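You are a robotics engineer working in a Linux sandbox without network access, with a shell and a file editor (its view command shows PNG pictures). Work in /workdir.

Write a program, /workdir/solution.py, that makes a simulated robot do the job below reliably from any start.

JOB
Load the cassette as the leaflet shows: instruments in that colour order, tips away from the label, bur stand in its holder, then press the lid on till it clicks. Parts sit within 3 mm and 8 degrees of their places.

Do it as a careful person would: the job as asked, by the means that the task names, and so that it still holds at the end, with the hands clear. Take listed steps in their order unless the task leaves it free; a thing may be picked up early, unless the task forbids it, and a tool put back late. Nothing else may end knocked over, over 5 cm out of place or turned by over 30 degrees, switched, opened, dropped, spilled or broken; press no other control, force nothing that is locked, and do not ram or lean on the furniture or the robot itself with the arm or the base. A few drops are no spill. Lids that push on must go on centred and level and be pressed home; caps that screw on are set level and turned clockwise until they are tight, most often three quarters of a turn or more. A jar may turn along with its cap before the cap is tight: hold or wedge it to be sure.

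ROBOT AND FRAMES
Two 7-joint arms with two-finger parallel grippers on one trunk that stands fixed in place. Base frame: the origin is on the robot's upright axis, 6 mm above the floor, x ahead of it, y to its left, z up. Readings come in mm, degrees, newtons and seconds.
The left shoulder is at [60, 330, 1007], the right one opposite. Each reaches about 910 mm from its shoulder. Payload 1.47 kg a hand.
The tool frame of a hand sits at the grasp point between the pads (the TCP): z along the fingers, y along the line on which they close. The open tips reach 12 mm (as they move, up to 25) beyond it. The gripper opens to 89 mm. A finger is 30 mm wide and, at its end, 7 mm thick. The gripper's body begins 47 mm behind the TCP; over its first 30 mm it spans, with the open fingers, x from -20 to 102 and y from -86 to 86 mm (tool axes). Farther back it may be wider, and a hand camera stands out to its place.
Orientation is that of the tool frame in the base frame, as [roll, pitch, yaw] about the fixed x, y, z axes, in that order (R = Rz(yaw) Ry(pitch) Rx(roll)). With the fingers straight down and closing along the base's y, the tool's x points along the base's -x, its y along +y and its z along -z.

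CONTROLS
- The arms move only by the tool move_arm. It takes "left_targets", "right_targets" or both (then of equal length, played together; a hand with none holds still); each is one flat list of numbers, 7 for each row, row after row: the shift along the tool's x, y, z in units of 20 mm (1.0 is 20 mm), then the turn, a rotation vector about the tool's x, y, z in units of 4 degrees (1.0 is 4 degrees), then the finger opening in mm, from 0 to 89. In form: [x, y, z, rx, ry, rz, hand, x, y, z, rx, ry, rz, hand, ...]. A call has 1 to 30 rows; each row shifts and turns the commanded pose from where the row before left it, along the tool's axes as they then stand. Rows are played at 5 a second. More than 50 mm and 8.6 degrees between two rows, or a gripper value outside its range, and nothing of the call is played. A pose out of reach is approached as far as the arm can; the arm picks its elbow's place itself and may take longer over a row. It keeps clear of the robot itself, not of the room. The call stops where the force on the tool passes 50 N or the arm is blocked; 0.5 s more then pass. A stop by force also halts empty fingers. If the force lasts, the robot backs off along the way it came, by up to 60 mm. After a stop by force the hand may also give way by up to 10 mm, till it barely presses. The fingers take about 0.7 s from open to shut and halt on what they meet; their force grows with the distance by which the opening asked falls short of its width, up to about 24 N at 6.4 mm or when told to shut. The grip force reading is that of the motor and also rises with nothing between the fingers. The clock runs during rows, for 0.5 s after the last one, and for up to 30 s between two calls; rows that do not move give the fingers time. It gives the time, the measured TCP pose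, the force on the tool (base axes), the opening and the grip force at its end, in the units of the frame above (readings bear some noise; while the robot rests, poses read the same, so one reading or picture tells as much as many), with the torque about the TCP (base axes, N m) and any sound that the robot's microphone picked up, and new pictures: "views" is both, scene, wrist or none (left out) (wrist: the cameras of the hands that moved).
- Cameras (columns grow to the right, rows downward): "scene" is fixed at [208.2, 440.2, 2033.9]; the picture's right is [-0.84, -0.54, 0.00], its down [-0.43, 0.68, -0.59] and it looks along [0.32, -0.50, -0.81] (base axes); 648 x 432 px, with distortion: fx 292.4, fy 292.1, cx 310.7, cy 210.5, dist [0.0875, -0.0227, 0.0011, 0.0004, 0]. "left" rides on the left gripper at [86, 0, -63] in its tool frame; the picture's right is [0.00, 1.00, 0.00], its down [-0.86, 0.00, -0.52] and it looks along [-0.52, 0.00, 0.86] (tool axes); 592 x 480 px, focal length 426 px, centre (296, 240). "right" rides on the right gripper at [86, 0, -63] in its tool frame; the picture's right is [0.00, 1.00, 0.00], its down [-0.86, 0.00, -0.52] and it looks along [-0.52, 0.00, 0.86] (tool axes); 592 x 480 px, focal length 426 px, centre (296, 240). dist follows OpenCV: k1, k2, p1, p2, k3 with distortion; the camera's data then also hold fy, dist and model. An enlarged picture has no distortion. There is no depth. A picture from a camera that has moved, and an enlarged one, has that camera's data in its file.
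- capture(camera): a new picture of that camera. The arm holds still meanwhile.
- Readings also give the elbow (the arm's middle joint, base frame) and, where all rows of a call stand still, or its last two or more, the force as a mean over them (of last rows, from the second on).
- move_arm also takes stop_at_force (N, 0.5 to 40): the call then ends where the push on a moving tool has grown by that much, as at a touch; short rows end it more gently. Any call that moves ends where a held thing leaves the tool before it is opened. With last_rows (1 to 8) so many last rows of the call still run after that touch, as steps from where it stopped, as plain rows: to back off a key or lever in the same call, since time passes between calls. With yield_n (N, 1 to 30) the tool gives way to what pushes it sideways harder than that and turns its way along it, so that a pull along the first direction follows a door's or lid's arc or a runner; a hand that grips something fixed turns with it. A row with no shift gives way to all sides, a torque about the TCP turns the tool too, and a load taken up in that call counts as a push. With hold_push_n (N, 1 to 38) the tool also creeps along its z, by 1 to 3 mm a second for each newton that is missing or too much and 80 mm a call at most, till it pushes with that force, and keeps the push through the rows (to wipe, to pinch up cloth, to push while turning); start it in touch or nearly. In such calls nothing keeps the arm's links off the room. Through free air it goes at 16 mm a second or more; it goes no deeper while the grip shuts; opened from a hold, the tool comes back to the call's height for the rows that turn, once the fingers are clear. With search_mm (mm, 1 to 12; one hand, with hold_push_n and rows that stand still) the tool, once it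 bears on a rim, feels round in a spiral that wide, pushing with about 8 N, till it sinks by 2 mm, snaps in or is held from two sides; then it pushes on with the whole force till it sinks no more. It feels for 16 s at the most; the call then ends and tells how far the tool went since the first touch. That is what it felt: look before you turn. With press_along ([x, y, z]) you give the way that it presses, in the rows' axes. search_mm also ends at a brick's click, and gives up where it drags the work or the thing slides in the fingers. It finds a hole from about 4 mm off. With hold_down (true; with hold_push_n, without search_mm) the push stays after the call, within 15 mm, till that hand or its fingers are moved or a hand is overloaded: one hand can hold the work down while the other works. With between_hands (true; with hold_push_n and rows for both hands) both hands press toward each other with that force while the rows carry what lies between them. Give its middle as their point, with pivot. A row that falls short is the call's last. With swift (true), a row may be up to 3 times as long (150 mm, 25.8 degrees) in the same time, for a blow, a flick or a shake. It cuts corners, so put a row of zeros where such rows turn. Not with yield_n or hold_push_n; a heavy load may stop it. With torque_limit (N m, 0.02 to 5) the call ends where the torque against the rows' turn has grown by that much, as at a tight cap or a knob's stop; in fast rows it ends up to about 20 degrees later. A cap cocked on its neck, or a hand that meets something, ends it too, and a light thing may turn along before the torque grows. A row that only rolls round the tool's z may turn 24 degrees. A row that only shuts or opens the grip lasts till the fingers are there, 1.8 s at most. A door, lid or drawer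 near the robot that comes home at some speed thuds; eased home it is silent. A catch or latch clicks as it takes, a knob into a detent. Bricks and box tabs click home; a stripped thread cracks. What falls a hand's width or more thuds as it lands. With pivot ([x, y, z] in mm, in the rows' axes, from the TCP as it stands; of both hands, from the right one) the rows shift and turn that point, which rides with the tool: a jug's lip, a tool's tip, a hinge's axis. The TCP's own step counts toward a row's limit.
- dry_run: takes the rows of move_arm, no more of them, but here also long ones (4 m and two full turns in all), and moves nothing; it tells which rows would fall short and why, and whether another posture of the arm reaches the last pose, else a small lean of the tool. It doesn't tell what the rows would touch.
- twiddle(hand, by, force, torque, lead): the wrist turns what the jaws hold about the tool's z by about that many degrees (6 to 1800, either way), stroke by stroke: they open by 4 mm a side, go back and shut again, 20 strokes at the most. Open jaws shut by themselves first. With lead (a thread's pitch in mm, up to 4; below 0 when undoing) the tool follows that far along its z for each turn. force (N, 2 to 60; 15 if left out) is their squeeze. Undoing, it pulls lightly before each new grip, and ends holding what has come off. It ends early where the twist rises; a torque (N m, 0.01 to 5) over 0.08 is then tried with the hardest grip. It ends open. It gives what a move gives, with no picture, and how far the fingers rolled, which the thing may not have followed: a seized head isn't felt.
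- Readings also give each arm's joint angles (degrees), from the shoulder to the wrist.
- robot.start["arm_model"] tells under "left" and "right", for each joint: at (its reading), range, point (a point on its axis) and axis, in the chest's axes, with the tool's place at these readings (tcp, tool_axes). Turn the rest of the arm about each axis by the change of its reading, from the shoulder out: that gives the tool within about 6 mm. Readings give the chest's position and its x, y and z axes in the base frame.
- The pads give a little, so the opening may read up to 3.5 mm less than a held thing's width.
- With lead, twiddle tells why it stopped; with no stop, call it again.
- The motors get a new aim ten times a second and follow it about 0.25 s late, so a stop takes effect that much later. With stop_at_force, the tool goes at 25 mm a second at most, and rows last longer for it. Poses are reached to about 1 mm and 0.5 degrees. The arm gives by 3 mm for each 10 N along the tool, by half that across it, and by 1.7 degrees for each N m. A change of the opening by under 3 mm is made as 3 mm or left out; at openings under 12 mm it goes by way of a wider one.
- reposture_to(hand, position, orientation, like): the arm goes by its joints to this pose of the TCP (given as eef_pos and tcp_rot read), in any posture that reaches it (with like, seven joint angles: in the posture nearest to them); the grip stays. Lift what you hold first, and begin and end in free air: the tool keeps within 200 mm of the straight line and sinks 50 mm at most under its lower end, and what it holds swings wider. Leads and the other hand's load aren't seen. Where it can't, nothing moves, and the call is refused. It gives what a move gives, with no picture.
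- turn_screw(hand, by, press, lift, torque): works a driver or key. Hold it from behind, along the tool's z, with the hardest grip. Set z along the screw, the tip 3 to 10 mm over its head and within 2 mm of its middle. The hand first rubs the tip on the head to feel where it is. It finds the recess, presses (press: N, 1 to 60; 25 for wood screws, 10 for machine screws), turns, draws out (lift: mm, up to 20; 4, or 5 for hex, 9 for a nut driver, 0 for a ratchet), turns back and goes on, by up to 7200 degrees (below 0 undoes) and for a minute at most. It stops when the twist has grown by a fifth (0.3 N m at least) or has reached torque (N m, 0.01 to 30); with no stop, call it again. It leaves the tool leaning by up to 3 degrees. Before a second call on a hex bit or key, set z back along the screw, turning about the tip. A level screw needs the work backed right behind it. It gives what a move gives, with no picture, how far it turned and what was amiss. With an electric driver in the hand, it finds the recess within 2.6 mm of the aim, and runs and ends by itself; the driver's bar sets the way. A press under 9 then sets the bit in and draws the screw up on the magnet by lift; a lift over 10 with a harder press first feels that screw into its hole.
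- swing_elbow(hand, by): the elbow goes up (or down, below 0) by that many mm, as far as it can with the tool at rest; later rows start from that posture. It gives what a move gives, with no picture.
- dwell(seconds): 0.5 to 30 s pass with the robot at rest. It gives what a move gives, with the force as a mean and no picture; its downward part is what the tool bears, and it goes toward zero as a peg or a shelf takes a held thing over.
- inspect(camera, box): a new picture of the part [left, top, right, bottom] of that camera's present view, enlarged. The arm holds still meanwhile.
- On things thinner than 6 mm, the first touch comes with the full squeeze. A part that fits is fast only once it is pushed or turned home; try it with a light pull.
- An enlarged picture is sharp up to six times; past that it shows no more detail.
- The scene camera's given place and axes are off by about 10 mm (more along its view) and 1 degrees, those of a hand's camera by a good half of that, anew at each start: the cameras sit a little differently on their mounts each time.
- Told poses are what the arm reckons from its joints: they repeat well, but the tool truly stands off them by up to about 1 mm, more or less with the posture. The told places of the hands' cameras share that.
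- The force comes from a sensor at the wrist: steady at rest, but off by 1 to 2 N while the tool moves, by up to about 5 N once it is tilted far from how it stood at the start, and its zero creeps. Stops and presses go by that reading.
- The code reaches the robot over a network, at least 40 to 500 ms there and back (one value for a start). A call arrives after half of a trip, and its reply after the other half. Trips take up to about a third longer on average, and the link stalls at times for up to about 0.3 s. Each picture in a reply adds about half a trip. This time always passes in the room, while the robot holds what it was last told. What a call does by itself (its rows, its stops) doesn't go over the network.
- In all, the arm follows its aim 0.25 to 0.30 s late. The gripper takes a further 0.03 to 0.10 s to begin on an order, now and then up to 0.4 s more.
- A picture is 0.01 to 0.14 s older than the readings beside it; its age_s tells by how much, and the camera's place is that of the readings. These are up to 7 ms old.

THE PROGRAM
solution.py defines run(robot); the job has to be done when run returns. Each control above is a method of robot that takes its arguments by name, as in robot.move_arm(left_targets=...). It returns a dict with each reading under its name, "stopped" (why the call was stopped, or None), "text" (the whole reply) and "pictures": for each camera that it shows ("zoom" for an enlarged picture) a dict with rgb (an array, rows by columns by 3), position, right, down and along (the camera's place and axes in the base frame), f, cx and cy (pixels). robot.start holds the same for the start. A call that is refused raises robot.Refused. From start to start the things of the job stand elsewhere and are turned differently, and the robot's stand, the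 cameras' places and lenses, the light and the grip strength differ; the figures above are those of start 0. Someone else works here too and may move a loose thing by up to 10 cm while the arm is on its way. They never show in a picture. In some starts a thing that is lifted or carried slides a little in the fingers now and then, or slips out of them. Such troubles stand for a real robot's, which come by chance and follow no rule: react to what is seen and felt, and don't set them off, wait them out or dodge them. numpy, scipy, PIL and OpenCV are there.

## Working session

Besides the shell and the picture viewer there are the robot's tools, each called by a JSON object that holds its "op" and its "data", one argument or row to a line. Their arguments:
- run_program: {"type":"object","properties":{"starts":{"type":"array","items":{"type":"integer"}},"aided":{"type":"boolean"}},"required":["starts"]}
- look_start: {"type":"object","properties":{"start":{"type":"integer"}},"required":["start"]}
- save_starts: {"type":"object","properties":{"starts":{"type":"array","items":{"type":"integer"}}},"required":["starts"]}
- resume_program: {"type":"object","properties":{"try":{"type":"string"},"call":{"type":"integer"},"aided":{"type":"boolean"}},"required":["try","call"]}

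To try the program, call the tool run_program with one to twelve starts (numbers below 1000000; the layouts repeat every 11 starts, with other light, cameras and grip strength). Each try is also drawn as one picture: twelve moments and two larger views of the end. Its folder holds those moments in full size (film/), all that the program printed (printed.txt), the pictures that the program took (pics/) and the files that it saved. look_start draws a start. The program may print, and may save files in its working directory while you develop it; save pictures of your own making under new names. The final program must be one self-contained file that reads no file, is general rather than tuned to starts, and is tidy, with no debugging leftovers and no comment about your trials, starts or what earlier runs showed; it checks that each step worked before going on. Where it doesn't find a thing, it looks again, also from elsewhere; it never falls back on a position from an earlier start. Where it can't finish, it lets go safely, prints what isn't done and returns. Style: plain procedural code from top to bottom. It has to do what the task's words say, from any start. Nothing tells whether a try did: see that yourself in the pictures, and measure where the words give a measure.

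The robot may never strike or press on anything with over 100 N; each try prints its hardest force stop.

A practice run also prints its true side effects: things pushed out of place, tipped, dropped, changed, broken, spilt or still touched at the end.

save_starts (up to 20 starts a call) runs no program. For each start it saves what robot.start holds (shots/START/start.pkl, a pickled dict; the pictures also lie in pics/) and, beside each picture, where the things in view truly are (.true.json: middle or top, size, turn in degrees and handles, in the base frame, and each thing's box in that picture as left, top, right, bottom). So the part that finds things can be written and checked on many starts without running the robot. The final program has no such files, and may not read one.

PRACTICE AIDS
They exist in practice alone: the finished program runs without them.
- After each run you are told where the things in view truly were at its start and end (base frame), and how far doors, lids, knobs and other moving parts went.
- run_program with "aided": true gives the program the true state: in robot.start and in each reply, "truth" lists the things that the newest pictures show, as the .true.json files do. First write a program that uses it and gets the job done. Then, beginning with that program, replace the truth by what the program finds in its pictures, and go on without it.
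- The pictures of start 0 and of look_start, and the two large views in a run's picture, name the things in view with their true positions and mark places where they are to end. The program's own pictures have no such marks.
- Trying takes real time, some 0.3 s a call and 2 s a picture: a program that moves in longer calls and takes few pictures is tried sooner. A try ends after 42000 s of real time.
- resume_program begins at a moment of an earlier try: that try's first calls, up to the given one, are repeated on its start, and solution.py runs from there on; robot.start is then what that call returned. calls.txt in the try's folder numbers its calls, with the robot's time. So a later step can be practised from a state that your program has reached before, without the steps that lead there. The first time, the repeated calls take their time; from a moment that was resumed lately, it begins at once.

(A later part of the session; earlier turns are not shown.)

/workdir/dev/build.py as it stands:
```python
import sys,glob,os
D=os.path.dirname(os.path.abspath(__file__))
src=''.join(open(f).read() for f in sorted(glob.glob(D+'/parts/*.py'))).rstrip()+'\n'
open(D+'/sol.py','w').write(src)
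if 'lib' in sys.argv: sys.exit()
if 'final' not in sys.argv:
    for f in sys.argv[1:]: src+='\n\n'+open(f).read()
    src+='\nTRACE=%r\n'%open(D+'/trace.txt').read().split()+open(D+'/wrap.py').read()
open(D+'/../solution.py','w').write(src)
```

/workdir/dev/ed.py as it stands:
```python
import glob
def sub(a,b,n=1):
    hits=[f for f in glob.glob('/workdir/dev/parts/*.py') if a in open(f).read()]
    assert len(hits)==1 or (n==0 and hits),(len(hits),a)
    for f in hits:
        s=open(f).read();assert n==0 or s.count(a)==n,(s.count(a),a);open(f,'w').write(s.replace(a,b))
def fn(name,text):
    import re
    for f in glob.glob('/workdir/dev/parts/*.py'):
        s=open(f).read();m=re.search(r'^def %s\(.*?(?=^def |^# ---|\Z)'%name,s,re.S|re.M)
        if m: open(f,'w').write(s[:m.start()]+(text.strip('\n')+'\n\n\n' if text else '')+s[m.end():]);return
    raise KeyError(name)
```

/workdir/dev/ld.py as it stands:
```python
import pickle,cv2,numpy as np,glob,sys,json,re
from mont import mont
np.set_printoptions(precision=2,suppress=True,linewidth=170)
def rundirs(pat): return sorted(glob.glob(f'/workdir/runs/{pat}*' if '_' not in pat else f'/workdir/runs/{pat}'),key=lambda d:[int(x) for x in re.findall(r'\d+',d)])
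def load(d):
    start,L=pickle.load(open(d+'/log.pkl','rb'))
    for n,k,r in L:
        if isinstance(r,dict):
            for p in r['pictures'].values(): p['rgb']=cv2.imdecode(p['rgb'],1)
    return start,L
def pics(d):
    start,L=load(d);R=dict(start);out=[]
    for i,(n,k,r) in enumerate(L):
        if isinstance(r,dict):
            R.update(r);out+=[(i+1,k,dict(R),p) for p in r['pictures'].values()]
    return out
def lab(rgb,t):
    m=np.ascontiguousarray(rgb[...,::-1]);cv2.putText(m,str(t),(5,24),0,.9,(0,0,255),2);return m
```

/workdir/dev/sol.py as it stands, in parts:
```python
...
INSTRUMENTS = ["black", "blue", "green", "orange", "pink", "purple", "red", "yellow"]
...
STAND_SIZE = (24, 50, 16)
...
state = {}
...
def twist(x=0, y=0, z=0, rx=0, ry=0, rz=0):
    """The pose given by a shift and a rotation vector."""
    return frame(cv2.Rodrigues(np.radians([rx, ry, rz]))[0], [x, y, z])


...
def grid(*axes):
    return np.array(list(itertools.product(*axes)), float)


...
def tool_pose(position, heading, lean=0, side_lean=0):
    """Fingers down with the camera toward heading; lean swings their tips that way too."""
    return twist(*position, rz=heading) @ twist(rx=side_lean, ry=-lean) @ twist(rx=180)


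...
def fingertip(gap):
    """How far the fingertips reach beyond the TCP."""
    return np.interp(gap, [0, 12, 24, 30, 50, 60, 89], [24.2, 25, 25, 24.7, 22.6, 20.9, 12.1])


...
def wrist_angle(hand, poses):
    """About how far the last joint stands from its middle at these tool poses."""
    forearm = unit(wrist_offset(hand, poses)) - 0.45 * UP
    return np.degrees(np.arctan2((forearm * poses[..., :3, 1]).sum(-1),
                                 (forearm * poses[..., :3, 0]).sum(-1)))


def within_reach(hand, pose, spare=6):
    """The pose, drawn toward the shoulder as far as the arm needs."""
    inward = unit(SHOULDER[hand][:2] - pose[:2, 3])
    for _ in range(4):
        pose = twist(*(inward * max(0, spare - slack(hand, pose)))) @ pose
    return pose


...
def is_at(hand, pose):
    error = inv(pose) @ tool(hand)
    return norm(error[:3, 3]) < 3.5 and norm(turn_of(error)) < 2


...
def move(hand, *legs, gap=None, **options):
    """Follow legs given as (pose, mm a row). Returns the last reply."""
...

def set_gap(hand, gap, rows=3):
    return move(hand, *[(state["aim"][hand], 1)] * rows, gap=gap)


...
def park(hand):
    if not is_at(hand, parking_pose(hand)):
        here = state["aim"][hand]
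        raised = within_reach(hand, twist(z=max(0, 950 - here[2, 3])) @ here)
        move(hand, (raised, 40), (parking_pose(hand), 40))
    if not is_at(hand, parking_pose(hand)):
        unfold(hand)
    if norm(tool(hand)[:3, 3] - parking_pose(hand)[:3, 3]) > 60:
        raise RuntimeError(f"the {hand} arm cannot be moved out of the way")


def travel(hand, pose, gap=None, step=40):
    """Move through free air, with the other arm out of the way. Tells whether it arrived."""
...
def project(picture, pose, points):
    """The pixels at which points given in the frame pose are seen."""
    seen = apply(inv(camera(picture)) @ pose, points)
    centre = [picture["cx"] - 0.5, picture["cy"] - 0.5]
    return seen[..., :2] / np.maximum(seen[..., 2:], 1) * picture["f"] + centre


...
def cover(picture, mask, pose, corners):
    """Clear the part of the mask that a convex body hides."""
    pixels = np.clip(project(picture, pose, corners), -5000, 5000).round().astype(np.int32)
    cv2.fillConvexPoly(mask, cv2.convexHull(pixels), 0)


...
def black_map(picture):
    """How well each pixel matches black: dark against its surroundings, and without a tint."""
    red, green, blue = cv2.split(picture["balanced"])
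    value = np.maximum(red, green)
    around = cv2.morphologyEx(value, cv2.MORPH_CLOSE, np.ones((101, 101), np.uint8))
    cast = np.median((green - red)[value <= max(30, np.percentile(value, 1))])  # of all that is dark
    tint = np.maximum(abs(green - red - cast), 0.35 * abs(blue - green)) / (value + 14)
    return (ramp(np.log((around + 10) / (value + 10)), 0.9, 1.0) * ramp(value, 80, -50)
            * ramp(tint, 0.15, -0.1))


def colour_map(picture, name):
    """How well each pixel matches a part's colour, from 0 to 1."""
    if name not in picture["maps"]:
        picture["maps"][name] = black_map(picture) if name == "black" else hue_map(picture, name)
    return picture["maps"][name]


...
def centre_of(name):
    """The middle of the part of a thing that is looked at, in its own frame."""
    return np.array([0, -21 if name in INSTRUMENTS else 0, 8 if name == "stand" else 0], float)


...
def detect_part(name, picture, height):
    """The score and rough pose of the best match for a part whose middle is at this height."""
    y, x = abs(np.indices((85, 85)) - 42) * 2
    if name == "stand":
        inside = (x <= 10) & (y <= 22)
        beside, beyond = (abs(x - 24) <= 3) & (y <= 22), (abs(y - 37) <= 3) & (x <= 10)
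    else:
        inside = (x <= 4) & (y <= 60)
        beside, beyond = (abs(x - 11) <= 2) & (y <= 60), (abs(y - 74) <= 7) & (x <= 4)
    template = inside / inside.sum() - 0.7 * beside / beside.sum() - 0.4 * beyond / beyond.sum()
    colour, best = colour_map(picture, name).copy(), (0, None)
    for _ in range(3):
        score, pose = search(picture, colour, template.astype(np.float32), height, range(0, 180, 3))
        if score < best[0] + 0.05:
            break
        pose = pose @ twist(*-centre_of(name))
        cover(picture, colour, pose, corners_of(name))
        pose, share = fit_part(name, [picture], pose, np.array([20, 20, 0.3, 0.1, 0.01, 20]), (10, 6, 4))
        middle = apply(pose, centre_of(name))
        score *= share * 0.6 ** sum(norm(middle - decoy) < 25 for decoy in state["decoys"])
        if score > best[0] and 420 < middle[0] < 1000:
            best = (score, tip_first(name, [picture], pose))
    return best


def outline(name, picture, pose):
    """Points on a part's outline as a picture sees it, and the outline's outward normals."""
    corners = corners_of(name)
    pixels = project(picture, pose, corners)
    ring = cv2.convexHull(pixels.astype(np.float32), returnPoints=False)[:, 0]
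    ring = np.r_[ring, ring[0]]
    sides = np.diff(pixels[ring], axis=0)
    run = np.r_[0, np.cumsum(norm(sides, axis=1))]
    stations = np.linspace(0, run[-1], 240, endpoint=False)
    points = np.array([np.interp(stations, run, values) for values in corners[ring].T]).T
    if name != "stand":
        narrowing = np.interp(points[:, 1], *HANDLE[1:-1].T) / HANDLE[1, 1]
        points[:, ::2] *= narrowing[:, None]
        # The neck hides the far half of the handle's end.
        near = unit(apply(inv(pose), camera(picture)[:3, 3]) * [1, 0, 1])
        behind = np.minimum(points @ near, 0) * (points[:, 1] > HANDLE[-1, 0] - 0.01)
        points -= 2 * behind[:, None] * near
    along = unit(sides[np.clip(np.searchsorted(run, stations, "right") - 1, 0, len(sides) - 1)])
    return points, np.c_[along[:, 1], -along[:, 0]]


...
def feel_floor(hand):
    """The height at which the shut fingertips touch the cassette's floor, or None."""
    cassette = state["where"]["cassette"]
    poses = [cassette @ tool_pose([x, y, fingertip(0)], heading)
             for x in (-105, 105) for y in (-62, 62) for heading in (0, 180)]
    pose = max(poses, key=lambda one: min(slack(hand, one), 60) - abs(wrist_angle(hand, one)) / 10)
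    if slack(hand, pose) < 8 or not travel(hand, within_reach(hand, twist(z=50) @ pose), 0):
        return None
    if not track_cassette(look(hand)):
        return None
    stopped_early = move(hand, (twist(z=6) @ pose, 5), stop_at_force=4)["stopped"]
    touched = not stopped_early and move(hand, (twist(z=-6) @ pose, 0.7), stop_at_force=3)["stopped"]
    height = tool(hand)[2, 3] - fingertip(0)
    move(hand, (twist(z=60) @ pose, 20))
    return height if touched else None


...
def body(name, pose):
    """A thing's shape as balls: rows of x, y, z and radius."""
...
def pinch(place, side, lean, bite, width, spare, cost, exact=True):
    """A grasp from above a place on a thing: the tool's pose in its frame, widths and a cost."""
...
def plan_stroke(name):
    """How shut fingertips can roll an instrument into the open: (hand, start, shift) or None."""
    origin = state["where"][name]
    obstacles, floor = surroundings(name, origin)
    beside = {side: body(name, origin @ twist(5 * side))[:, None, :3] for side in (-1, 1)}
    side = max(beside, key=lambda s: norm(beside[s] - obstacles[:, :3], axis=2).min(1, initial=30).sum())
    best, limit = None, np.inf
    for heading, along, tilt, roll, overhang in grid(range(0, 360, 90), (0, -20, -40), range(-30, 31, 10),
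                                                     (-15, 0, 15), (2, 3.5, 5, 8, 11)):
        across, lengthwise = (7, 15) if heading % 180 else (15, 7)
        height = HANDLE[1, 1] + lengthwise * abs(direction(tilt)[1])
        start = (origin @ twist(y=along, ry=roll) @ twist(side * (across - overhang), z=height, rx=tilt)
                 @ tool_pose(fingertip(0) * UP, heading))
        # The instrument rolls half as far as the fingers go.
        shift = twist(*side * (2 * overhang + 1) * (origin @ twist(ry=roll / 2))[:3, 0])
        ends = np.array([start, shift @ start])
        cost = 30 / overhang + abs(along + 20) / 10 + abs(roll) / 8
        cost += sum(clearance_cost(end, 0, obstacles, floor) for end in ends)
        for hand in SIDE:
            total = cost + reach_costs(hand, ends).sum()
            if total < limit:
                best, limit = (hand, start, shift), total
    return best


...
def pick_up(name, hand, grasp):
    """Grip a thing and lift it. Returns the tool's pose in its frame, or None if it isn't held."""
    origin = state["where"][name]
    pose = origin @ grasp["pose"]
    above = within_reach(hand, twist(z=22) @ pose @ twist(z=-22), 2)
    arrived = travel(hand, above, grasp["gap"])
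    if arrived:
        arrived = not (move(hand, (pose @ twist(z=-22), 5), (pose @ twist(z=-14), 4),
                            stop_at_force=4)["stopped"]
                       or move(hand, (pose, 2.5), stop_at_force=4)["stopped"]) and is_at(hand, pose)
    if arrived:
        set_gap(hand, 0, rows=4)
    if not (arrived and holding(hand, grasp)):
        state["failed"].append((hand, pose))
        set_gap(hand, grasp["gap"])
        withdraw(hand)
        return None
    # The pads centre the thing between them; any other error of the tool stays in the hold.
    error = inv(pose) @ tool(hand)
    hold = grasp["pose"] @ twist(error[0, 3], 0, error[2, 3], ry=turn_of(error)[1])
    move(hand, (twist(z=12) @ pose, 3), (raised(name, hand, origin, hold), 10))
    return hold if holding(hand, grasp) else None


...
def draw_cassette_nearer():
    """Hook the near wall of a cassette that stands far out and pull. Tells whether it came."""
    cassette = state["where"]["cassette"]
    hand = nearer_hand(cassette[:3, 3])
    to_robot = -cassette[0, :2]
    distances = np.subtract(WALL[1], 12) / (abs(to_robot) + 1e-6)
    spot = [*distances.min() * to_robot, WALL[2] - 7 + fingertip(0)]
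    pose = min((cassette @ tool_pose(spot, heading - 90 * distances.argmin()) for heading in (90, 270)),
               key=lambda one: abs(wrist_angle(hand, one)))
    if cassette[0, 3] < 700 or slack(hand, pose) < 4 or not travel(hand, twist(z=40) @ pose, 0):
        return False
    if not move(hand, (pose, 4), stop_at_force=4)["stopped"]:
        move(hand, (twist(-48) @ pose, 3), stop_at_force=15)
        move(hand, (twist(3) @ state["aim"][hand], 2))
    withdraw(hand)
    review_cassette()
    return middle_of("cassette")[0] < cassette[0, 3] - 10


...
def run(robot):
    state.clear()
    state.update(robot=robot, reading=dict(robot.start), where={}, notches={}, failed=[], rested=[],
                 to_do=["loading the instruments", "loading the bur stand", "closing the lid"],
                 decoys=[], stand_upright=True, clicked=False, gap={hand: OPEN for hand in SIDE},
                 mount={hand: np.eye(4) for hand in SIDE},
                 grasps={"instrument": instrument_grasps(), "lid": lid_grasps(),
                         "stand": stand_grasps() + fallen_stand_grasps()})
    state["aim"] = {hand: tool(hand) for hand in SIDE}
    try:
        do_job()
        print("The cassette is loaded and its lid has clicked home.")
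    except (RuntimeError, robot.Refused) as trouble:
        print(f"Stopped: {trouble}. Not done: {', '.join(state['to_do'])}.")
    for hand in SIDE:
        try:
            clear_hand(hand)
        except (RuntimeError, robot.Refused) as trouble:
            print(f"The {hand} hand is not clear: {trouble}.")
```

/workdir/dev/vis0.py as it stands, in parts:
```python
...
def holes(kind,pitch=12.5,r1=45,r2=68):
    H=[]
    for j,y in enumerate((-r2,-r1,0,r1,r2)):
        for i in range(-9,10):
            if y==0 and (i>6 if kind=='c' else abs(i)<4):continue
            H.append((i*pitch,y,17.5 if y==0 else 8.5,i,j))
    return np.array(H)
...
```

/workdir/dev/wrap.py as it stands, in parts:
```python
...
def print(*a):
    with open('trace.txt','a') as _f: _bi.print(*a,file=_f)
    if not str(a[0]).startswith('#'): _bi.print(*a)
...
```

```bash
cd /workdir/dev && grep -n "review_cassette\|transfer" ../runs/030_start41/trace.txt | cut -c1-150; cat vp.py; C=$(grep review_cassette ../runs/030_start41/trace.txt | tail -1 | cut -d' ' -f1 | tr -d '#'); python3 vp.py 1 030_start41:$C
```

```text
27:#19 transfer stand right -> True  [0.0s]
42:#43 transfer stand left -> True  [0.1s]
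48:#49 review_cassette  -> None  [0.3s]
84:#61 transfer lid left -> True  [0.0s]
"view pictures: run:call ..."
from ld import *
ims=[];C={};sc=1;cols=2
for a in sys.argv[1:]:
    if ':' not in a: cols=int(a);sc=2/cols;continue
    run,cs=a.split(':')
    if run not in C: C[run]={p[0]:p[3] for p in pics(rundirs(run)[0])}
    ims+=[lab(C[run][int(c)]['rgb'],c) for c in cs.split(',')]
mont(ims,cols,'/tmp/a.png',sc*.9)
```

View /tmp/a.png

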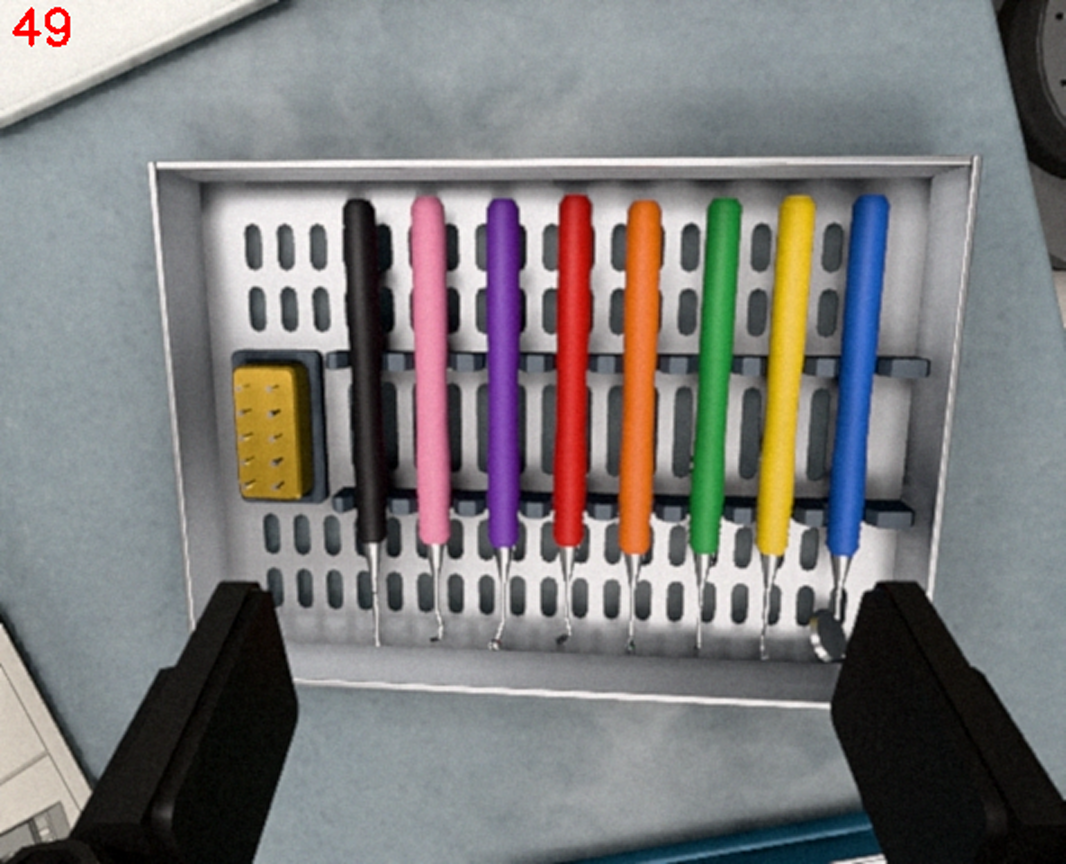

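```bash
cd /workdir/dev && python3 build.py lib && awk 'length>100{print FILENAME":"FNR": "length": "$0}' sol.py; cat > lint.py <<'E'
import ast,re,builtins
src=open('sol.py').read();t=ast.parse(src)
top=set()
for n in t.body:
    if isinstance(n,ast.FunctionDef): top.add(n.name)
    elif isinstance(n,ast.Assign): top|={x.id for x in n.targets}
    elif isinstance(n,(ast.Import,ast.ImportFrom)): top|={a.asname or a.name for a in n.names}
loads={n.id for n in ast.walk(t) if isinstance(n,ast.Name) and isinstance(n.ctx,ast.Load)}
print('unused',top-loads)
for f in t.body:
    if isinstance(f,ast.FunctionDef):
        st={n.id for n in ast.walk(f) if isinstance(n,ast.Name) and isinstance(n.ctx,ast.Store)}|{n.arg for n in ast.walk(f) if isinstance(n,ast.arg)}|{n.name for n in ast.walk(f) if isinstance(n,ast.FunctionDef) and n is not f}|{n.name for n in ast.walk(f) if isinstance(n,ast.ExceptHandler) and n.name}
        ld={n.id for n in ast.walk(f) if isinstance(n,ast.Name) and isinstance(n.ctx,ast.Load)}
        if st-ld-{'_'}: print(f.name,'unused local',st-ld-{'_'})
        if ld-st-top-set(dir(builtins)): print(f.name,'undefined',ld-st-top-set(dir(builtins)))
        if st&top: print(f.name,'shadows',st&top)
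print(sorted(set(re.findall(r'state(?:\[|\.setdefault\()["\'](\w+)',src))))
E
python3 lint.py
```

```text
sol.py:288: 101:         cover(picture, mask, picture["tool"], grid([-half - 2, half + 2], ys, [tip - back + 2, -40]))
sol.py:301: 101:     cast = np.median((green - red)[value <= max(30, np.percentile(value, 1))])  # of all that is dark
sol.py:413: 101:     """Refine a plate's pose by its holes. Returns it with the holes that agree, and their pixels."""
sol.py:510: 105:         pose, share = fit_part(name, [picture], pose, np.array([20, 20, 0.3, 0.1, 0.01, 20]), (10, 6, 4))
sol.py:683: 101:         bars = np.array([cv2.dilate(cv2.blur(cv2.warpAffine(one, turning, (width, height)), (3, 61)),
sol.py:684: 101:                                     np.ones((1, 5), np.uint8))[40:-40:8] for one in cv2.split(maps)])
sol.py:887: 102:     spread = np.array([20, 20, 20, 0.02, 0.02, 20] if name == "stand" else [20, 20, 20, 20, 0.01, 20])
sol.py:916: 103:         misses = [(project(picture, pose, holes) - pixels).ravel() for picture, holes, pixels in views]
sol.py:941: 101:     touched = not stopped_early and move(hand, (twist(z=-6) @ pose, 0.7), stop_at_force=3)["stopped"]
sol.py:1076: 102:     return [pinch(twist(z=STAND_SIZE[2], rz=heading + turn) @ twist(-offset), side, lean, bite, width,
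sol.py:1088: 104:     return [{"pose": twist(*centre_of("stand"), skew, roll) @ tool_pose([0, 0, 0], heading + turn, lean)
sol.py:1112: 101:         outside = np.maximum([abs(x) - half, abs(y) - gap / 2 - thick, z - fingertip(gap) + back], 0)
sol.py:1213: 104:         home = [(goal @ twist(rz=turn), 0, None) for turn in ([0] if name in INSTRUMENTS else [0, 180])]
sol.py:1225: 105:     side = max(beside, key=lambda s: norm(beside[s] - obstacles[:, :3], axis=2).min(1, initial=30).sum())
sol.py:1227: 106:     for heading, along, tilt, roll, overhang in grid(range(0, 360, 90), (0, -20, -40), range(-30, 31, 10),
sol.py:1231: 104:         start = (origin @ twist(y=along, ry=roll) @ twist(side * (across - overhang), z=height, rx=tilt)
sol.py:1299: 103:         if not move(hand, (twist(z=13 if name == "lid" else 9) @ pose, 4), stop_at_force=4)["stopped"]:
sol.py:1356: 109:             and not move(hand, (twist(z=15) @ start, 5), (twist(z=5) @ start, 4), stop_at_force=4)["stopped"]
sol.py:1371: 104:     pose = min((cassette @ tool_pose(spot, heading - 90 * distances.argmin()) for heading in (90, 270)),
unused set()
park shadows {'raised'}
outline shadows {'run'}
['aim', 'board', 'clicked', 'decoys', 'failed', 'gap', 'grasps', 'lid_place', 'mount', 'notches', 'order', 'reading', 'rested', 'robot', 'stand_upright', 'to_do', 'where']
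```

```bash
cd /workdir/dev && cat > /tmp/e.py <<'E'
import sys;sys.path.insert(0,'/workdir/dev')
from ed import *
sub('''        cover(picture, mask, picture["tool"], grid([-half - 2, half + 2], ys, [tip - back + 2, -40]))
''','''        block = grid([-half - 2, half + 2], ys, [tip - back + 2, -40])
        cover(picture, mask, picture["tool"], block)
''')
sub('''  # of all that is dark''','')
sub('''"""How well each pixel matches black: dark against its surroundings, and without a tint."""''',
    '''"""How well each pixel matches black: dark, and with no tint but the camera's own cast."""''')
sub('''"""Refine a plate's pose by its holes. Returns it with the holes that agree, and their pixels."""''',
    '''"""Refine a plate's pose by its holes. Returns it, the holes that agree and their pixels."""''')
sub('''    colour, best = colour_map(picture, name).copy(), (0, None)
''','''    colour, best = colour_map(picture, name).copy(), (0, None)
    spread = np.array([20, 20, 0.3, 0.1, 0.01, 20])
''')
sub('''pose, np.array([20, 20, 0.3, 0.1, 0.01, 20]), (10, 6, 4))''','''pose, spread, (10, 6, 4))''')
sub('''        bars = np.array([cv2.dilate(cv2.blur(cv2.warpAffine(one, turning, (width, height)), (3, 61)),
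                                    np.ones((1, 5), np.uint8))[40:-40:8] for one in cv2.split(maps)])
        bars = 2 * bars - bars.max(0) * 1.0 - 0.2 * (bars.sum(0) - bars)
''','''        upright = [cv2.warpAffine(one, turning, (width, height)) for one in cv2.split(maps)]
        bars = np.array([cv2.dilate(cv2.blur(one, (3, 61)), np.ones((1, 5), np.uint8))[40:-40:8]
                         for one in upright])
        bars = 2 * bars - bars.max(0) - 0.2 * (bars.sum(0) - bars)  # other colours count against
''')
sub('''    spread = np.array([20, 20, 20, 0.02, 0.02, 20] if name == "stand" else [20, 20, 20, 20, 0.01, 20])
''','''    spread = np.array([20, 20, 20, 0.02 if name == "stand" else 20, 0.02, 20])
''')
sub('''        misses = [(project(picture, pose, holes) - pixels).ravel() for picture, holes, pixels in views]
''','''        misses = [(project(view, pose, holes) - pixels).ravel() for view, holes, pixels in views]
''')
sub('''def set_gap(''','''def touches(hand, *legs, force=4):
    """Follow legs gently. Tells whether the tool met something on the way."""
    return bool(move(hand, *legs, stop_at_force=force)["stopped"])


def set_gap(''')
sub('''    stopped_early = move(hand, (twist(z=6) @ pose, 5), stop_at_force=4)["stopped"]
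    touched = not stopped_early and move(hand, (twist(z=-6) @ pose, 0.7), stop_at_force=3)["stopped"]
''','''    touched = (not touches(hand, (twist(z=6) @ pose, 5))
               and touches(hand, (twist(z=-6) @ pose, 0.7), force=3))
''')
sub('''    return [pinch(twist(z=STAND_SIZE[2], rz=heading + turn) @ twist(-offset), side, lean, bite, width,
                  20 if heading % 90 else 8, cost + abs(side), heading % 90 == 0)''',
'''    return [pinch(twist(z=STAND_SIZE[2], rz=heading + turn) @ twist(-offset), side, lean, bite,
                  width, 20 if heading % 90 else 8, cost + abs(side), heading % 90 == 0)''')
sub('''    return [{"pose": twist(*centre_of("stand"), skew, roll) @ tool_pose([0, 0, 0], heading + turn, lean)
             @ twist(offset, 0, depth - fingertip(width)),''','''    return [{"pose": twist(*centre_of("stand"), rx=skew, ry=roll)
             @ tool_pose([0, 0, 0], heading + turn, lean)
             @ twist(offset, 0, depth - fingertip(width)),''')
sub('''        outside = np.maximum([abs(x) - half, abs(y) - gap / 2 - thick, z - fingertip(gap) + back], 0)
        room = (norm(outside, axis=0) - obstacles[:, 3]).min(initial=room)''','''        outside = [abs(x) - half, abs(y) - gap / 2 - thick, z - fingertip(gap) + back]
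        room = (norm(np.maximum(outside, 0), axis=0) - obstacles[:, 3]).min(initial=room)''')
sub('''        home = [(goal @ twist(rz=turn), 0, None) for turn in ([0] if name in INSTRUMENTS else [0, 180])]
''','''        turns = [0] if name in INSTRUMENTS else [0, 180]
        home = [(goal @ twist(rz=turn), 0, None) for turn in turns]
''')
sub('''    beside = {side: body(name, origin @ twist(5 * side))[:, None, :3] for side in (-1, 1)}
    side = max(beside, key=lambda s: norm(beside[s] - obstacles[:, :3], axis=2).min(1, initial=30).sum())
    best, limit = None, np.inf
    for heading, along, tilt, roll, overhang in grid(range(0, 360, 90), (0, -20, -40), range(-30, 31, 10),
                                                     (-15, 0, 15), (2, 3.5, 5, 8, 11)):
''','''    room = {}
    for side in (-1, 1):
        beside = body(name, origin @ twist(5 * side))
        room[side] = norm(beside[:, None, :3] - obstacles[:, :3], axis=2).min(1, initial=30).sum()
    side = max(room, key=room.get)
    strokes = grid(range(0, 360, 90), (0, -20, -40), range(-30, 31, 10), (-15, 0, 15),
                   (2, 3.5, 5, 8, 11))
    best, limit = None, np.inf
    for heading, along, tilt, roll, overhang in strokes:
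''')
sub('''        start = (origin @ twist(y=along, ry=roll) @ twist(side * (across - overhang), z=height, rx=tilt)
''','''        start = (origin @ twist(y=along, ry=roll)
                 @ twist(side * (across - overhang), z=height, rx=tilt)
''')
sub('''        if not move(hand, (twist(z=13 if name == "lid" else 9) @ pose, 4), stop_at_force=4)["stopped"]:''',
    '''        if not touches(hand, (twist(z=13 if name == "lid" else 9) @ pose, 4)):''')
sub('''            and not move(hand, (twist(z=15) @ start, 5), (twist(z=5) @ start, 4), stop_at_force=4)["stopped"]
            and move(hand, (twist(z=-4) @ start, 0.6), stop_at_force=3)["stopped"]):''','''            and not touches(hand, (twist(z=15) @ start, 5), (twist(z=5) @ start, 4))
            and touches(hand, (twist(z=-4) @ start, 0.6), force=3)):''')
sub('''    pose = min((cassette @ tool_pose(spot, heading - 90 * distances.argmin()) for heading in (90, 270)),
               key=lambda one: abs(wrist_angle(hand, one)))''','''    poses = [cassette @ tool_pose(spot, heading - 90 * distances.argmin()) for heading in (90, 270)]
    pose = min(poses, key=lambda one: abs(wrist_angle(hand, one)))''')
sub('''    if not move(hand, (pose, 4), stop_at_force=4)["stopped"]:''','''    if not touches(hand, (pose, 4)):''')
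sub('''    arrived = travel(hand, above, grasp["gap"])
    if arrived:
        arrived = not (move(hand, (pose @ twist(z=-22), 5), (pose @ twist(z=-14), 4),
                            stop_at_force=4)["stopped"]
                       or move(hand, (pose, 2.5), stop_at_force=4)["stopped"]) and is_at(hand, pose)
''','''    arrived = (travel(hand, above, grasp["gap"])
               and not touches(hand, (pose @ twist(z=-22), 5), (pose @ twist(z=-14), 4))
               and not touches(hand, (pose, 2.5)) and is_at(hand, pose))
''')
sub('''        raised = within_reach(hand, twist(z=max(0, 950 - here[2, 3])) @ here)
        move(hand, (raised, 40),''','''        above = within_reach(hand, twist(z=max(0, 950 - here[2, 3])) @ here)
        move(hand, (above, 40),''')
sub('''    run = np.r_[0, np.cumsum(norm(sides, axis=1))]
    stations = np.linspace(0, run[-1], 240, endpoint=False)
    points = np.array([np.interp(stations, run, values)''','''    arc = np.r_[0, np.cumsum(norm(sides, axis=1))]
    stations = np.linspace(0, arc[-1], 240, endpoint=False)
    points = np.array([np.interp(stations, arc, values)''')
sub('np.searchsorted(run, stations','np.searchsorted(arc, stations')
sub('''    except (RuntimeError, robot.Refused) as trouble:
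        print(f"Stopped''','''    except Exception as trouble:  # whatever it is, the hands still have to let go safely
        print(f"Stopped''')
E
python3 /tmp/e.py && python3 build.py && python3 lint.py; awk 'length>100' sol.py; wc -l sol.py; grep -c chaos ../solution.py; cat ev.py
```

```text
unused {'run'}
['aim', 'board', 'clicked', 'decoys', 'failed', 'gap', 'grasps', 'lid_place', 'mount', 'notches', 'order', 'reading', 'rested', 'robot', 'stand_upright', 'to_do', 'where']
1618 sol.py
0
from tl import *
HALF=dict(blue=0,yellow=.5,green=.5,orange=1.5,red=2,purple=2,pink=.5,black=.5)
order='blue yellow green orange red purple pink black'.split()
for d in rundirs(sys.argv[1]):
    try: start,L=pickle.load(open(d+'/log.pkl','rb'))
    except Exception as e: print(d,e);continue
    S=pickle.load(open(d+'/state.pkl','rb'));T={};rel={};ev=[];F=0
    for i,(n,k,r) in enumerate(L):
        if not isinstance(r,dict): ev.append(f'#{i+1}REF');continue
        tr={short(t['name']):t for t in r.get('truth') or []};T.update(tr)
        for m in tr:
            if 'cassette' in T: rel[m]=(tr[m],T['cassette'])
        if r.get('stopped') and 'left the tool' in r['stopped']: ev.append(f'#{i+1}DROP')
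        if r.get('heard'): ev.append(f'#{i+1}{r["heard"]}')
    o=d.split('/')[-1]
    for m in order+['stand','lid']:
        if m not in rel: continue
        t,c=rel[m];my=bearing(S['where']['cassette'][:,0]);yaw=my if abs(wrap(my-c['yaw']))<.8 else c['yaw']
        C=twist(*c['centre'],rz=yaw);p=apply(inv(C),t['centre'])-([-108+25*order.index(m),-HALF[m],2] if m in order else [104,0,2.5] if m=='stand' else [0,0,22])
        dy=wrap(t['yaw']-yaw);dy=dy if m in order else wrap(2*dy)/2
        o+=f" {m[:3]}({p[0]:.1f},{p[1]:.1f},{p[2]:.0f};{dy:.0f},{t['tilt']-(90 if m in order else 0):.0f})"+('!!' if norm(p)>2.5 or abs(dy)>5 or abs(t['tilt']-(90 if m in order else 0))>7 else '')
    print(o,*ev,'|',open(d+'/trace.txt').read().strip().split('\n')[-1])
```

{"op": "run_program", "data": {
  "starts": [40,79,71,93,20,78,70,65]
}}

```text
start 40: the program ran to its end; ended at 677 s after 298 calls; force stops 0; side effects: none; picture: runs/031_start40/film.png
truly, at the start (base frame, mm): open instrument cassette middle [729.0, -64.0, 755.0], turned -78.0 degrees; blue mouth mirror middle [719.0, -351.0, 757.0], turned 175.0 degrees; yellow dental probe middle [627.0, -342.0, 757.0], turned -5.0 degrees; green gum probe middle [781.0, -356.0, 757.0], turned 175.0 degrees; orange spoon excavator middle [565.0, -336.0, 758.0], turned 175.0 degrees; red filling plugger middle [658.0, -347.0, 758.0], turned -5.0 degrees; purple ball burnisher middle [750.0, -355.0, 758.0], turned -5.0 degrees; pink hand scaler middle [596.0, -339.0, 758.0], turned 175.0 degrees; black cement spatula middle [689.0, -348.0, 758.0], turned 175.0 degrees; gold bur stand middle [912.0, -380.0, 750.0], turned -148.0 degrees; cassette lid middle [750.0, 234.0, 757.0], turned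 -4.0 degrees
truly, at the end (base frame, mm): open instrument cassette middle [729.0, -64.0, 755.0], turned -78.0 degrees; blue mouth mirror middle [707.0, 42.0, 756.0], turned -78.0 degrees; yellow dental probe middle [712.0, 18.0, 756.0], turned -78.0 degrees; green gum probe middle [718.0, -7.0, 756.0], turned -78.0 degrees; orange spoon excavator middle [722.0, -32.0, 757.0], turned -78.0 degrees; red filling plugger middle [725.0, -57.0, 757.0], turned -78.0 degrees; purple ball burnisher middle [733.0, -81.0, 757.0], turned -78.0 degrees; pink hand scaler middle [738.0, -104.0, 757.0], turned 102.0 degrees; black cement spatula middle [743.0, -130.0, 757.0], turned -79.0 degrees; gold bur stand middle [749.0, -165.0, 757.0], turned 102.0 degrees; cassette lid middle [729.0, -64.0, 777.0], turned -78.0 degrees; white instrument board middle [698.0, -348.0, 748.0], turned -95.0 degrees; teal t-shirt middle [884.0, 635.0, 740.0], its own corners (two of the hem, then the upper outer ends) [[621.0, 457.0, 739.0], [627.0, 822.0, 740.0], [1016.0, 907.0, 741.0], [1006.0, 358.0, 741.0]], the middle of its top edge [1108.0, 631.0, 739.0], 100% lying open
The cassette is loaded and its lid has clicked home.
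END t 676.8 calls 298 cpu 48

start 79: the program ran to its end; ended at 488 s after 260 calls; force stops 0; side effects: none; picture: runs/031_start79/film.png
truly, at the start (base frame, mm): open instrument cassette middle [689.0, 23.0, 763.0], turned -95.0 degrees; blue mouth mirror middle [729.0, -255.0, 765.0], turned -180.0 degrees; yellow dental probe middle [636.0, -255.0, 765.0], turned 0.0 degrees; green gum probe middle [791.0, -255.0, 765.0], turned -180.0 degrees; orange spoon excavator middle [574.0, -254.0, 766.0], turned -180.0 degrees; red filling plugger middle [667.0, -257.0, 766.0], turned 0.0 degrees; purple ball burnisher middle [760.0, -257.0, 766.0], turned 0.0 degrees; pink hand scaler middle [605.0, -255.0, 766.0], turned -180.0 degrees; black cement spatula middle [698.0, -255.0, 766.0], turned -180.0 degrees; gold bur stand middle [835.0, -255.0, 762.0], turned 0.0 degrees; cassette lid middle [691.0, 328.0, 765.0], turned 16.0 degrees; white instrument board middle [707.0, -255.0, 756.0], turned -90.0 degrees; blue lid board middle [691.0, 328.0, 751.0], turned -74.0 degrees
truly, at the end (base frame, mm): open instrument cassette middle [689.0, 23.0, 763.0], turned -95.0 degrees; blue mouth mirror middle [700.0, 130.0, 764.0], turned -96.0 degrees; yellow dental probe middle [697.0, 106.0, 764.0], turned -95.0 degrees; green gum probe middle [695.0, 82.0, 764.0], turned -95.0 degrees; orange spoon excavator middle [691.0, 57.0, 765.0], turned -95.0 degrees; red filling plugger middle [688.0, 32.0, 765.0], turned -95.0 degrees; purple ball burnisher middle [686.0, 7.0, 765.0], turned -95.0 degrees; pink hand scaler middle [686.0, -18.0, 765.0], turned -95.0 degrees; black cement spatula middle [683.0, -43.0, 765.0], turned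 -95.0 degrees; gold bur stand middle [680.0, -80.0, 765.0], turned 85.0 degrees; cassette lid middle [689.0, 23.0, 785.0], turned -95.0 degrees; teal t-shirt middle [785.0, 742.0, 748.0], its own corners (two of the hem, then the upper outer ends) [[543.0, 536.0, 747.0], [509.0, 900.0, 748.0], [886.0, 1027.0, 749.0], [937.0, 481.0, 749.0]], the middle of its top edge [1008.0, 763.0, 747.0], 100% lying open; blue lid board middle [691.0, 328.0, 751.0], turned -74.0 degrees; white instrument board middle [707.0, -255.0, 756.0], turned -90.0 degrees
The cassette is loaded and its lid has clicked home.
END t 487.8 calls 260 cpu 34

start 71: the program ran to its end; ended at 587 s after 289 calls; force stops 0; side effects: none; picture: runs/031_start71/film.png
truly, at the start (base frame, mm): open instrument cassette middle [688.0, 0.0, 754.0], turned -103.0 degrees; blue mouth mirror middle [703.0, -309.0, 756.0], turned -179.0 degrees; yellow dental probe middle [610.0, -311.0, 756.0], turned 1.0 degrees; green gum probe middle [765.0, -308.0, 756.0], turned -179.0 degrees; orange spoon excavator middle [548.0, -311.0, 757.0], turned -179.0 degrees; red filling plugger middle [641.0, -312.0, 757.0], turned 1.0 degrees; purple ball burnisher middle [734.0, -310.0, 757.0], turned 1.0 degrees; pink hand scaler middle [579.0, -311.0, 757.0], turned -179.0 degrees; black cement spatula middle [672.0, -309.0, 757.0], turned -179.0 degrees; gold bur stand middle [809.0, -307.0, 753.0], turned 1.0 degrees; cassette lid middle [721.0, 324.0, 756.0], turned -17.0 degrees; white instrument board middle [681.0, -309.0, 747.0], turned -89.0 degrees
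truly, at the end (base frame, mm): open instrument cassette middle [688.0, 0.0, 754.0], turned -103.0 degrees; blue mouth mirror middle [712.0, 106.0, 755.0], turned -103.0 degrees; yellow dental probe middle [708.0, 81.0, 755.0], turned -103.0 degrees; green gum probe middle [701.0, 56.0, 755.0], turned -103.0 degrees; orange spoon excavator middle [694.0, 32.0, 756.0], turned -103.0 degrees; red filling plugger middle [687.0, 8.0, 756.0], turned -103.0 degrees; purple ball burnisher middle [683.0, -16.0, 756.0], turned -7.0 degrees; pink hand scaler middle [678.0, -41.0, 756.0], turned -104.0 degrees; black cement spatula middle [672.0, -65.0, 756.0], turned -103.0 degrees; gold bur stand middle [663.0, -101.0, 756.0], turned 77.0 degrees; cassette lid middle [688.0, 0.0, 776.0], turned 77.0 degrees; white instrument board middle [681.0, -309.0, 747.0], turned -89.0 degrees; blue lid board middle [721.0, 324.0, 742.0], turned -107.0 degrees; teal t-shirt middle [861.0, 717.0, 739.0], its own corners (two of the hem, then the upper outer ends) [[599.0, 539.0, 738.0], [605.0, 904.0, 739.0], [993.0, 990.0, 739.0], [984.0, 441.0, 739.0]], the middle of its top edge [1085.0, 713.0, 738.0], 100% lying open
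The cassette is loaded and its lid has clicked home.
END t 586.4 calls 289 cpu 41

start 93: the program ran to its end; ended at 470 s after 242 calls; force stops 0; side effects: none; picture: runs/031_start93/film.png
truly, at the start (base frame, mm): open instrument cassette middle [688.0, 0.0, 763.0], turned -103.0 degrees; blue mouth mirror middle [703.0, -309.0, 765.0], turned -179.0 degrees; yellow dental probe middle [610.0, -311.0, 765.0], turned 1.0 degrees; green gum probe middle [765.0, -308.0, 765.0], turned -179.0 degrees; orange spoon excavator middle [548.0, -311.0, 766.0], turned -179.0 degrees; red filling plugger middle [641.0, -312.0, 766.0], turned 1.0 degrees; purple ball burnisher middle [734.0, -310.0, 766.0], turned 1.0 degrees; pink hand scaler middle [579.0, -311.0, 766.0], turned -179.0 degrees; black cement spatula middle [672.0, -309.0, 766.0], turned -179.0 degrees; gold bur stand middle [809.0, -307.0, 762.0], turned 1.0 degrees; cassette lid middle [721.0, 324.0, 765.0], turned -17.0 degrees; white instrument board middle [681.0, -309.0, 756.0], turned -89.0 degrees
truly, at the end (base frame, mm): open instrument cassette middle [688.0, 0.0, 763.0], turned -103.0 degrees; blue mouth mirror middle [712.0, 105.0, 764.0], turned -104.0 degrees; yellow dental probe middle [706.0, 80.0, 764.0], turned -104.0 degrees; green gum probe middle [702.0, 56.0, 764.0], turned -104.0 degrees; orange spoon excavator middle [694.0, 32.0, 765.0], turned -103.0 degrees; red filling plugger middle [687.0, 9.0, 765.0], turned -103.0 degrees; purple ball burnisher middle [682.0, -17.0, 765.0], turned -104.0 degrees; pink hand scaler middle [679.0, -42.0, 765.0], turned -104.0 degrees; black cement spatula middle [672.0, -65.0, 765.0], turned -104.0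 degrees; gold bur stand middle [664.0, -101.0, 765.0], turned 77.0 degrees; cassette lid middle [688.0, 0.0, 785.0], turned -103.0 degrees; white instrument board middle [681.0, -309.0, 756.0], turned -89.0 degrees; blue lid board middle [721.0, 324.0, 751.0], turned -107.0 degrees; teal t-shirt middle [861.0, 717.0, 748.0], its own corners (two of the hem, then the upper outer ends) [[599.0, 539.0, 747.0], [605.0, 904.0, 748.0], [993.0, 990.0, 748.0], [984.0, 441.0, 748.0]], the middle of its top edge [1085.0, 713.0, 747.0], 100% lying open
The cassette is loaded and its lid has clicked home.
END t 469.8 calls 242 cpu 31

start 20: the program ran to its end; ended at 532 s after 264 calls; force stops 0; side effects: none; picture: runs/031_start20/film.png
truly, at the start (base frame, mm): open instrument cassette middle [674.0, -42.0, 748.0], turned -102.0 degrees; blue mouth mirror middle [693.0, -348.0, 750.0], turned 179.0 degrees; yellow dental probe middle [600.0, -346.0, 750.0], turned -1.0 degrees; green gum probe middle [755.0, -349.0, 750.0], turned 179.0 degrees; orange spoon excavator middle [538.0, -344.0, 751.0], turned 179.0 degrees; red filling plugger middle [631.0, -348.0, 751.0], turned -1.0 degrees; purple ball burnisher middle [724.0, -350.0, 751.0], turned -1.0 degrees; pink hand scaler middle [569.0, -345.0, 751.0], turned 179.0 degrees; black cement spatula middle [662.0, -347.0, 751.0], turned 179.0 degrees; gold bur stand middle [923.0, -346.0, 743.0], turned -158.0 degrees; cassette lid middle [702.0, 242.0, 750.0], turned -6.0 degrees; white instrument board middle [671.0, -347.0, 741.0], turned -91.0 degrees
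truly, at the end (base frame, mm): open instrument cassette middle [674.0, -42.0, 748.0], turned -102.0 degrees; blue mouth mirror middle [696.0, 64.0, 749.0], turned -102.0 degrees; yellow dental probe middle [690.0, 40.0, 749.0], turned -103.0 degrees; green gum probe middle [685.0, 16.0, 749.0], turned -102.0 degrees; orange spoon excavator middle [680.0, -9.0, 750.0], turned 78.0 degrees; red filling plugger middle [674.0, -33.0, 750.0], turned -102.0 degrees; purple ball burnisher middle [669.0, -58.0, 750.0], turned -103.0 degrees; pink hand scaler middle [665.0, -82.0, 750.0], turned -102.0 degrees; black cement spatula middle [660.0, -107.0, 750.0], turned -102.0 degrees; gold bur stand middle [653.0, -143.0, 750.0], turned -102.0 degrees; cassette lid middle [674.0, -42.0, 770.0], turned 78.0 degrees; white instrument board middle [671.0, -347.0, 741.0], turned -91.0 degrees; teal t-shirt middle [862.0, 645.0, 733.0], its own corners (two of the hem, then the upper outer ends) [[598.0, 469.0, 732.0], [608.0, 834.0, 733.0], [997.0, 916.0, 733.0], [982.0, 367.0, 733.0]], the middle of its top edge [1086.0, 639.0, 732.0], 100% lying open; blue lid board middle [702.0, 242.0, 736.0], turned -96.0 degrees
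The cassette is loaded and its lid has clicked home.
END t 531.5 calls 264 cpu 37

start 78: the program ran to its end; ended at 737 s after 337 calls; force stops 0; side effects: none; picture: runs/031_start78/film.png
truly, at the start (base frame, mm): open instrument cassette middle [704.0, 165.0, 752.0], turned 176.0 degrees; blue mouth mirror middle [726.0, -119.0, 754.0], turned 179.0 degrees; yellow dental probe middle [633.0, -117.0, 754.0], turned -1.0 degrees; green gum probe middle [788.0, -120.0, 754.0], turned 179.0 degrees; orange spoon excavator middle [571.0, -115.0, 755.0], turned 179.0 degrees; red filling plugger middle [664.0, -119.0, 755.0], turned -1.0 degrees; purple ball burnisher middle [757.0, -121.0, 755.0], turned -1.0 degrees; pink hand scaler middle [602.0, -116.0, 755.0], turned 179.0 degrees; black cement spatula middle [695.0, -118.0, 755.0], turned 179.0 degrees; gold bur stand middle [826.0, -54.0, 751.0], turned -171.0 degrees; cassette lid middle [649.0, 430.0, 754.0], turned -5.0 degrees; blue lid board middle [649.0, 430.0, 740.0], turned -95.0 degrees
truly, at the end (base frame, mm): open instrument cassette middle [704.0, 165.0, 752.0], turned 176.0 degrees; blue mouth mirror middle [812.0, 157.0, 754.0], turned 176.0 degrees; yellow dental probe middle [787.0, 160.0, 753.0], turned 176.0 degrees; green gum probe middle [762.0, 161.0, 753.0], turned 176.0 degrees; orange spoon excavator middle [738.0, 164.0, 754.0], turned 176.0 degrees; red filling plugger middle [712.0, 167.0, 754.0], turned 176.0 degrees; purple ball burnisher middle [688.0, 168.0, 754.0], turned 176.0 degrees; pink hand scaler middle [662.0, 169.0, 754.0], turned 176.0 degrees; black cement spatula middle [638.0, 171.0, 754.0], turned 176.0 degrees; gold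 bur stand middle [601.0, 173.0, 754.0], turned 176.0 degrees; cassette lid middle [704.0, 165.0, 774.0], turned -4.0 degrees; blue lid board middle [649.0, 430.0, 740.0], turned -95.0 degrees; teal t-shirt middle [721.0, 834.0, 737.0], its own corners (two of the hem, then the upper outer ends) [[493.0, 613.0, 737.0], [436.0, 973.0, 738.0], [804.0, 1125.0, 738.0], [889.0, 583.0, 738.0]], the middle of its top edge [942.0, 869.0, 737.0], 100% lying open
The cassette is loaded and its lid has clicked home.
END t 737.0 calls 337 cpu 47

start 70: the program ran to its end; ended at 484 s after 245 calls; force stops 0; side effects: none; picture: runs/031_start70/film.png
truly, at the start (base frame, mm): open instrument cassette middle [696.0, -103.0, 750.0], turned -95.0 degrees; blue mouth mirror middle [716.0, -396.0, 753.0], turned 173.0 degrees; yellow dental probe middle [624.0, -385.0, 753.0], turned -7.0 degrees; green gum probe middle [777.0, -404.0, 753.0], turned 173.0 degrees; orange spoon excavator middle [562.0, -376.0, 753.0], turned 173.0 degrees; red filling plugger middle [654.0, -390.0, 753.0], turned -7.0 degrees; purple ball burnisher middle [747.0, -402.0, 753.0], turned -7.0 degrees; pink hand scaler middle [593.0, -381.0, 753.0], turned 173.0 degrees; black cement spatula middle [685.0, -392.0, 753.0], turned 173.0 degrees; gold bur stand middle [831.0, -350.0, 750.0], turned -173.0 degrees; cassette lid middle [742.0, 190.0, 752.0], turned 6.0 degrees; white instrument board middle [694.0, -394.0, 744.0], turned -97.0 degrees
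truly, at the end (base frame, mm): open instrument cassette middle [638.0, -84.0, 750.0], turned -95.0 degrees; blue mouth mirror middle [646.0, 24.0, 752.0], turned -95.0 degrees; yellow dental probe middle [646.0, -1.0, 752.0], turned -95.0 degrees; green gum probe middle [643.0, -26.0, 752.0], turned -96.0 degrees; orange spoon excavator middle [639.0, -50.0, 752.0], turned -95.0 degrees; red filling plugger middle [636.0, -75.0, 752.0], turned -96.0 degrees; purple ball burnisher middle [635.0, -101.0, 752.0], turned -96.0 degrees; pink hand scaler middle [634.0, -126.0, 752.0], turned -95.0 degrees; black cement spatula middle [631.0, -151.0, 752.0], turned -95.0 degrees; gold bur stand middle [629.0, -187.0, 753.0], turned 84.0 degrees; cassette lid middle [638.0, -84.0, 772.0], turned 85.0 degrees; white instrument board middle [694.0, -394.0, 744.0], turned -97.0 degrees; teal t-shirt middle [892.0, 570.0, 736.0], its own corners (two of the hem, then the upper outer ends) [[623.0, 400.0, 735.0], [641.0, 765.0, 736.0], [1032.0, 838.0, 736.0], [1005.0, 289.0, 736.0]], the middle of its top edge [1115.0, 559.0, 735.0], 100% lying open
The cassette is loaded and its lid has clicked home.
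END t 483.9 calls 245 cpu 51

start 65: the program ran to its end; ended at 483 s after 254 calls; force stops 0; side effects: none; picture: runs/031_start65/film.png
truly, at the start (base frame, mm): open instrument cassette middle [684.0, -69.0, 754.0], turned 166.0 degrees; blue mouth mirror middle [681.0, -344.0, 756.0], turned 173.0 degrees; yellow dental probe middle [589.0, -333.0, 756.0], turned -7.0 degrees; green gum probe middle [743.0, -351.0, 756.0], turned 173.0 degrees; orange spoon excavator middle [527.0, -324.0, 757.0], turned 173.0 degrees; red filling plugger middle [619.0, -338.0, 757.0], turned -7.0 degrees; purple ball burnisher middle [712.0, -349.0, 757.0], turned -7.0 degrees; pink hand scaler middle [558.0, -329.0, 757.0], turned 173.0 degrees; black cement spatula middle [650.0, -340.0, 757.0], turned 173.0 degrees; gold bur stand middle [856.0, -336.0, 750.0], turned 162.0 degrees; cassette lid middle [717.0, 177.0, 756.0], turned -3.0 degrees; white instrument board middle [659.0, -341.0, 748.0], turned -97.0 degrees; blue lid board middle [717.0, 177.0, 742.0], turned -93.0 degrees
truly, at the end (base frame, mm): open instrument cassette middle [684.0, -69.0, 754.0], turned 166.0 degrees; blue mouth mirror middle [790.0, -94.0, 755.0], turned 166.0 degrees; yellow dental probe middle [765.0, -88.0, 755.0], turned 166.0 degrees; green gum probe middle [741.0, -81.0, 755.0], turned 166.0 degrees; orange spoon excavator middle [717.0, -75.0, 756.0], turned 166.0 degrees; red filling plugger middle [692.0, -67.0, 756.0], turned 166.0 degrees; purple ball burnisher middle [668.0, -62.0, 756.0], turned 166.0 degrees; pink hand scaler middle [644.0, -57.0, 756.0], turned 166.0 degrees; black cement spatula middle [620.0, -52.0, 756.0],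 turned 166.0 degrees; gold bur stand middle [583.0, -45.0, 757.0], turned 166.0 degrees; cassette lid middle [684.0, -69.0, 776.0], turned -14.0 degrees; white instrument board middle [659.0, -341.0, 748.0], turned -97.0 degrees; teal t-shirt middle [879.0, 635.0, 739.0], its own corners (two of the hem, then the upper outer ends) [[610.0, 466.0, 739.0], [629.0, 831.0, 740.0], [1020.0, 902.0, 740.0], [991.0, 354.0, 740.0]], the middle of its top edge [1102.0, 623.0, 739.0], 100% lying open
The cassette is loaded and its lid has clicked home.
END t 483.2 calls 254 cpu 36
```

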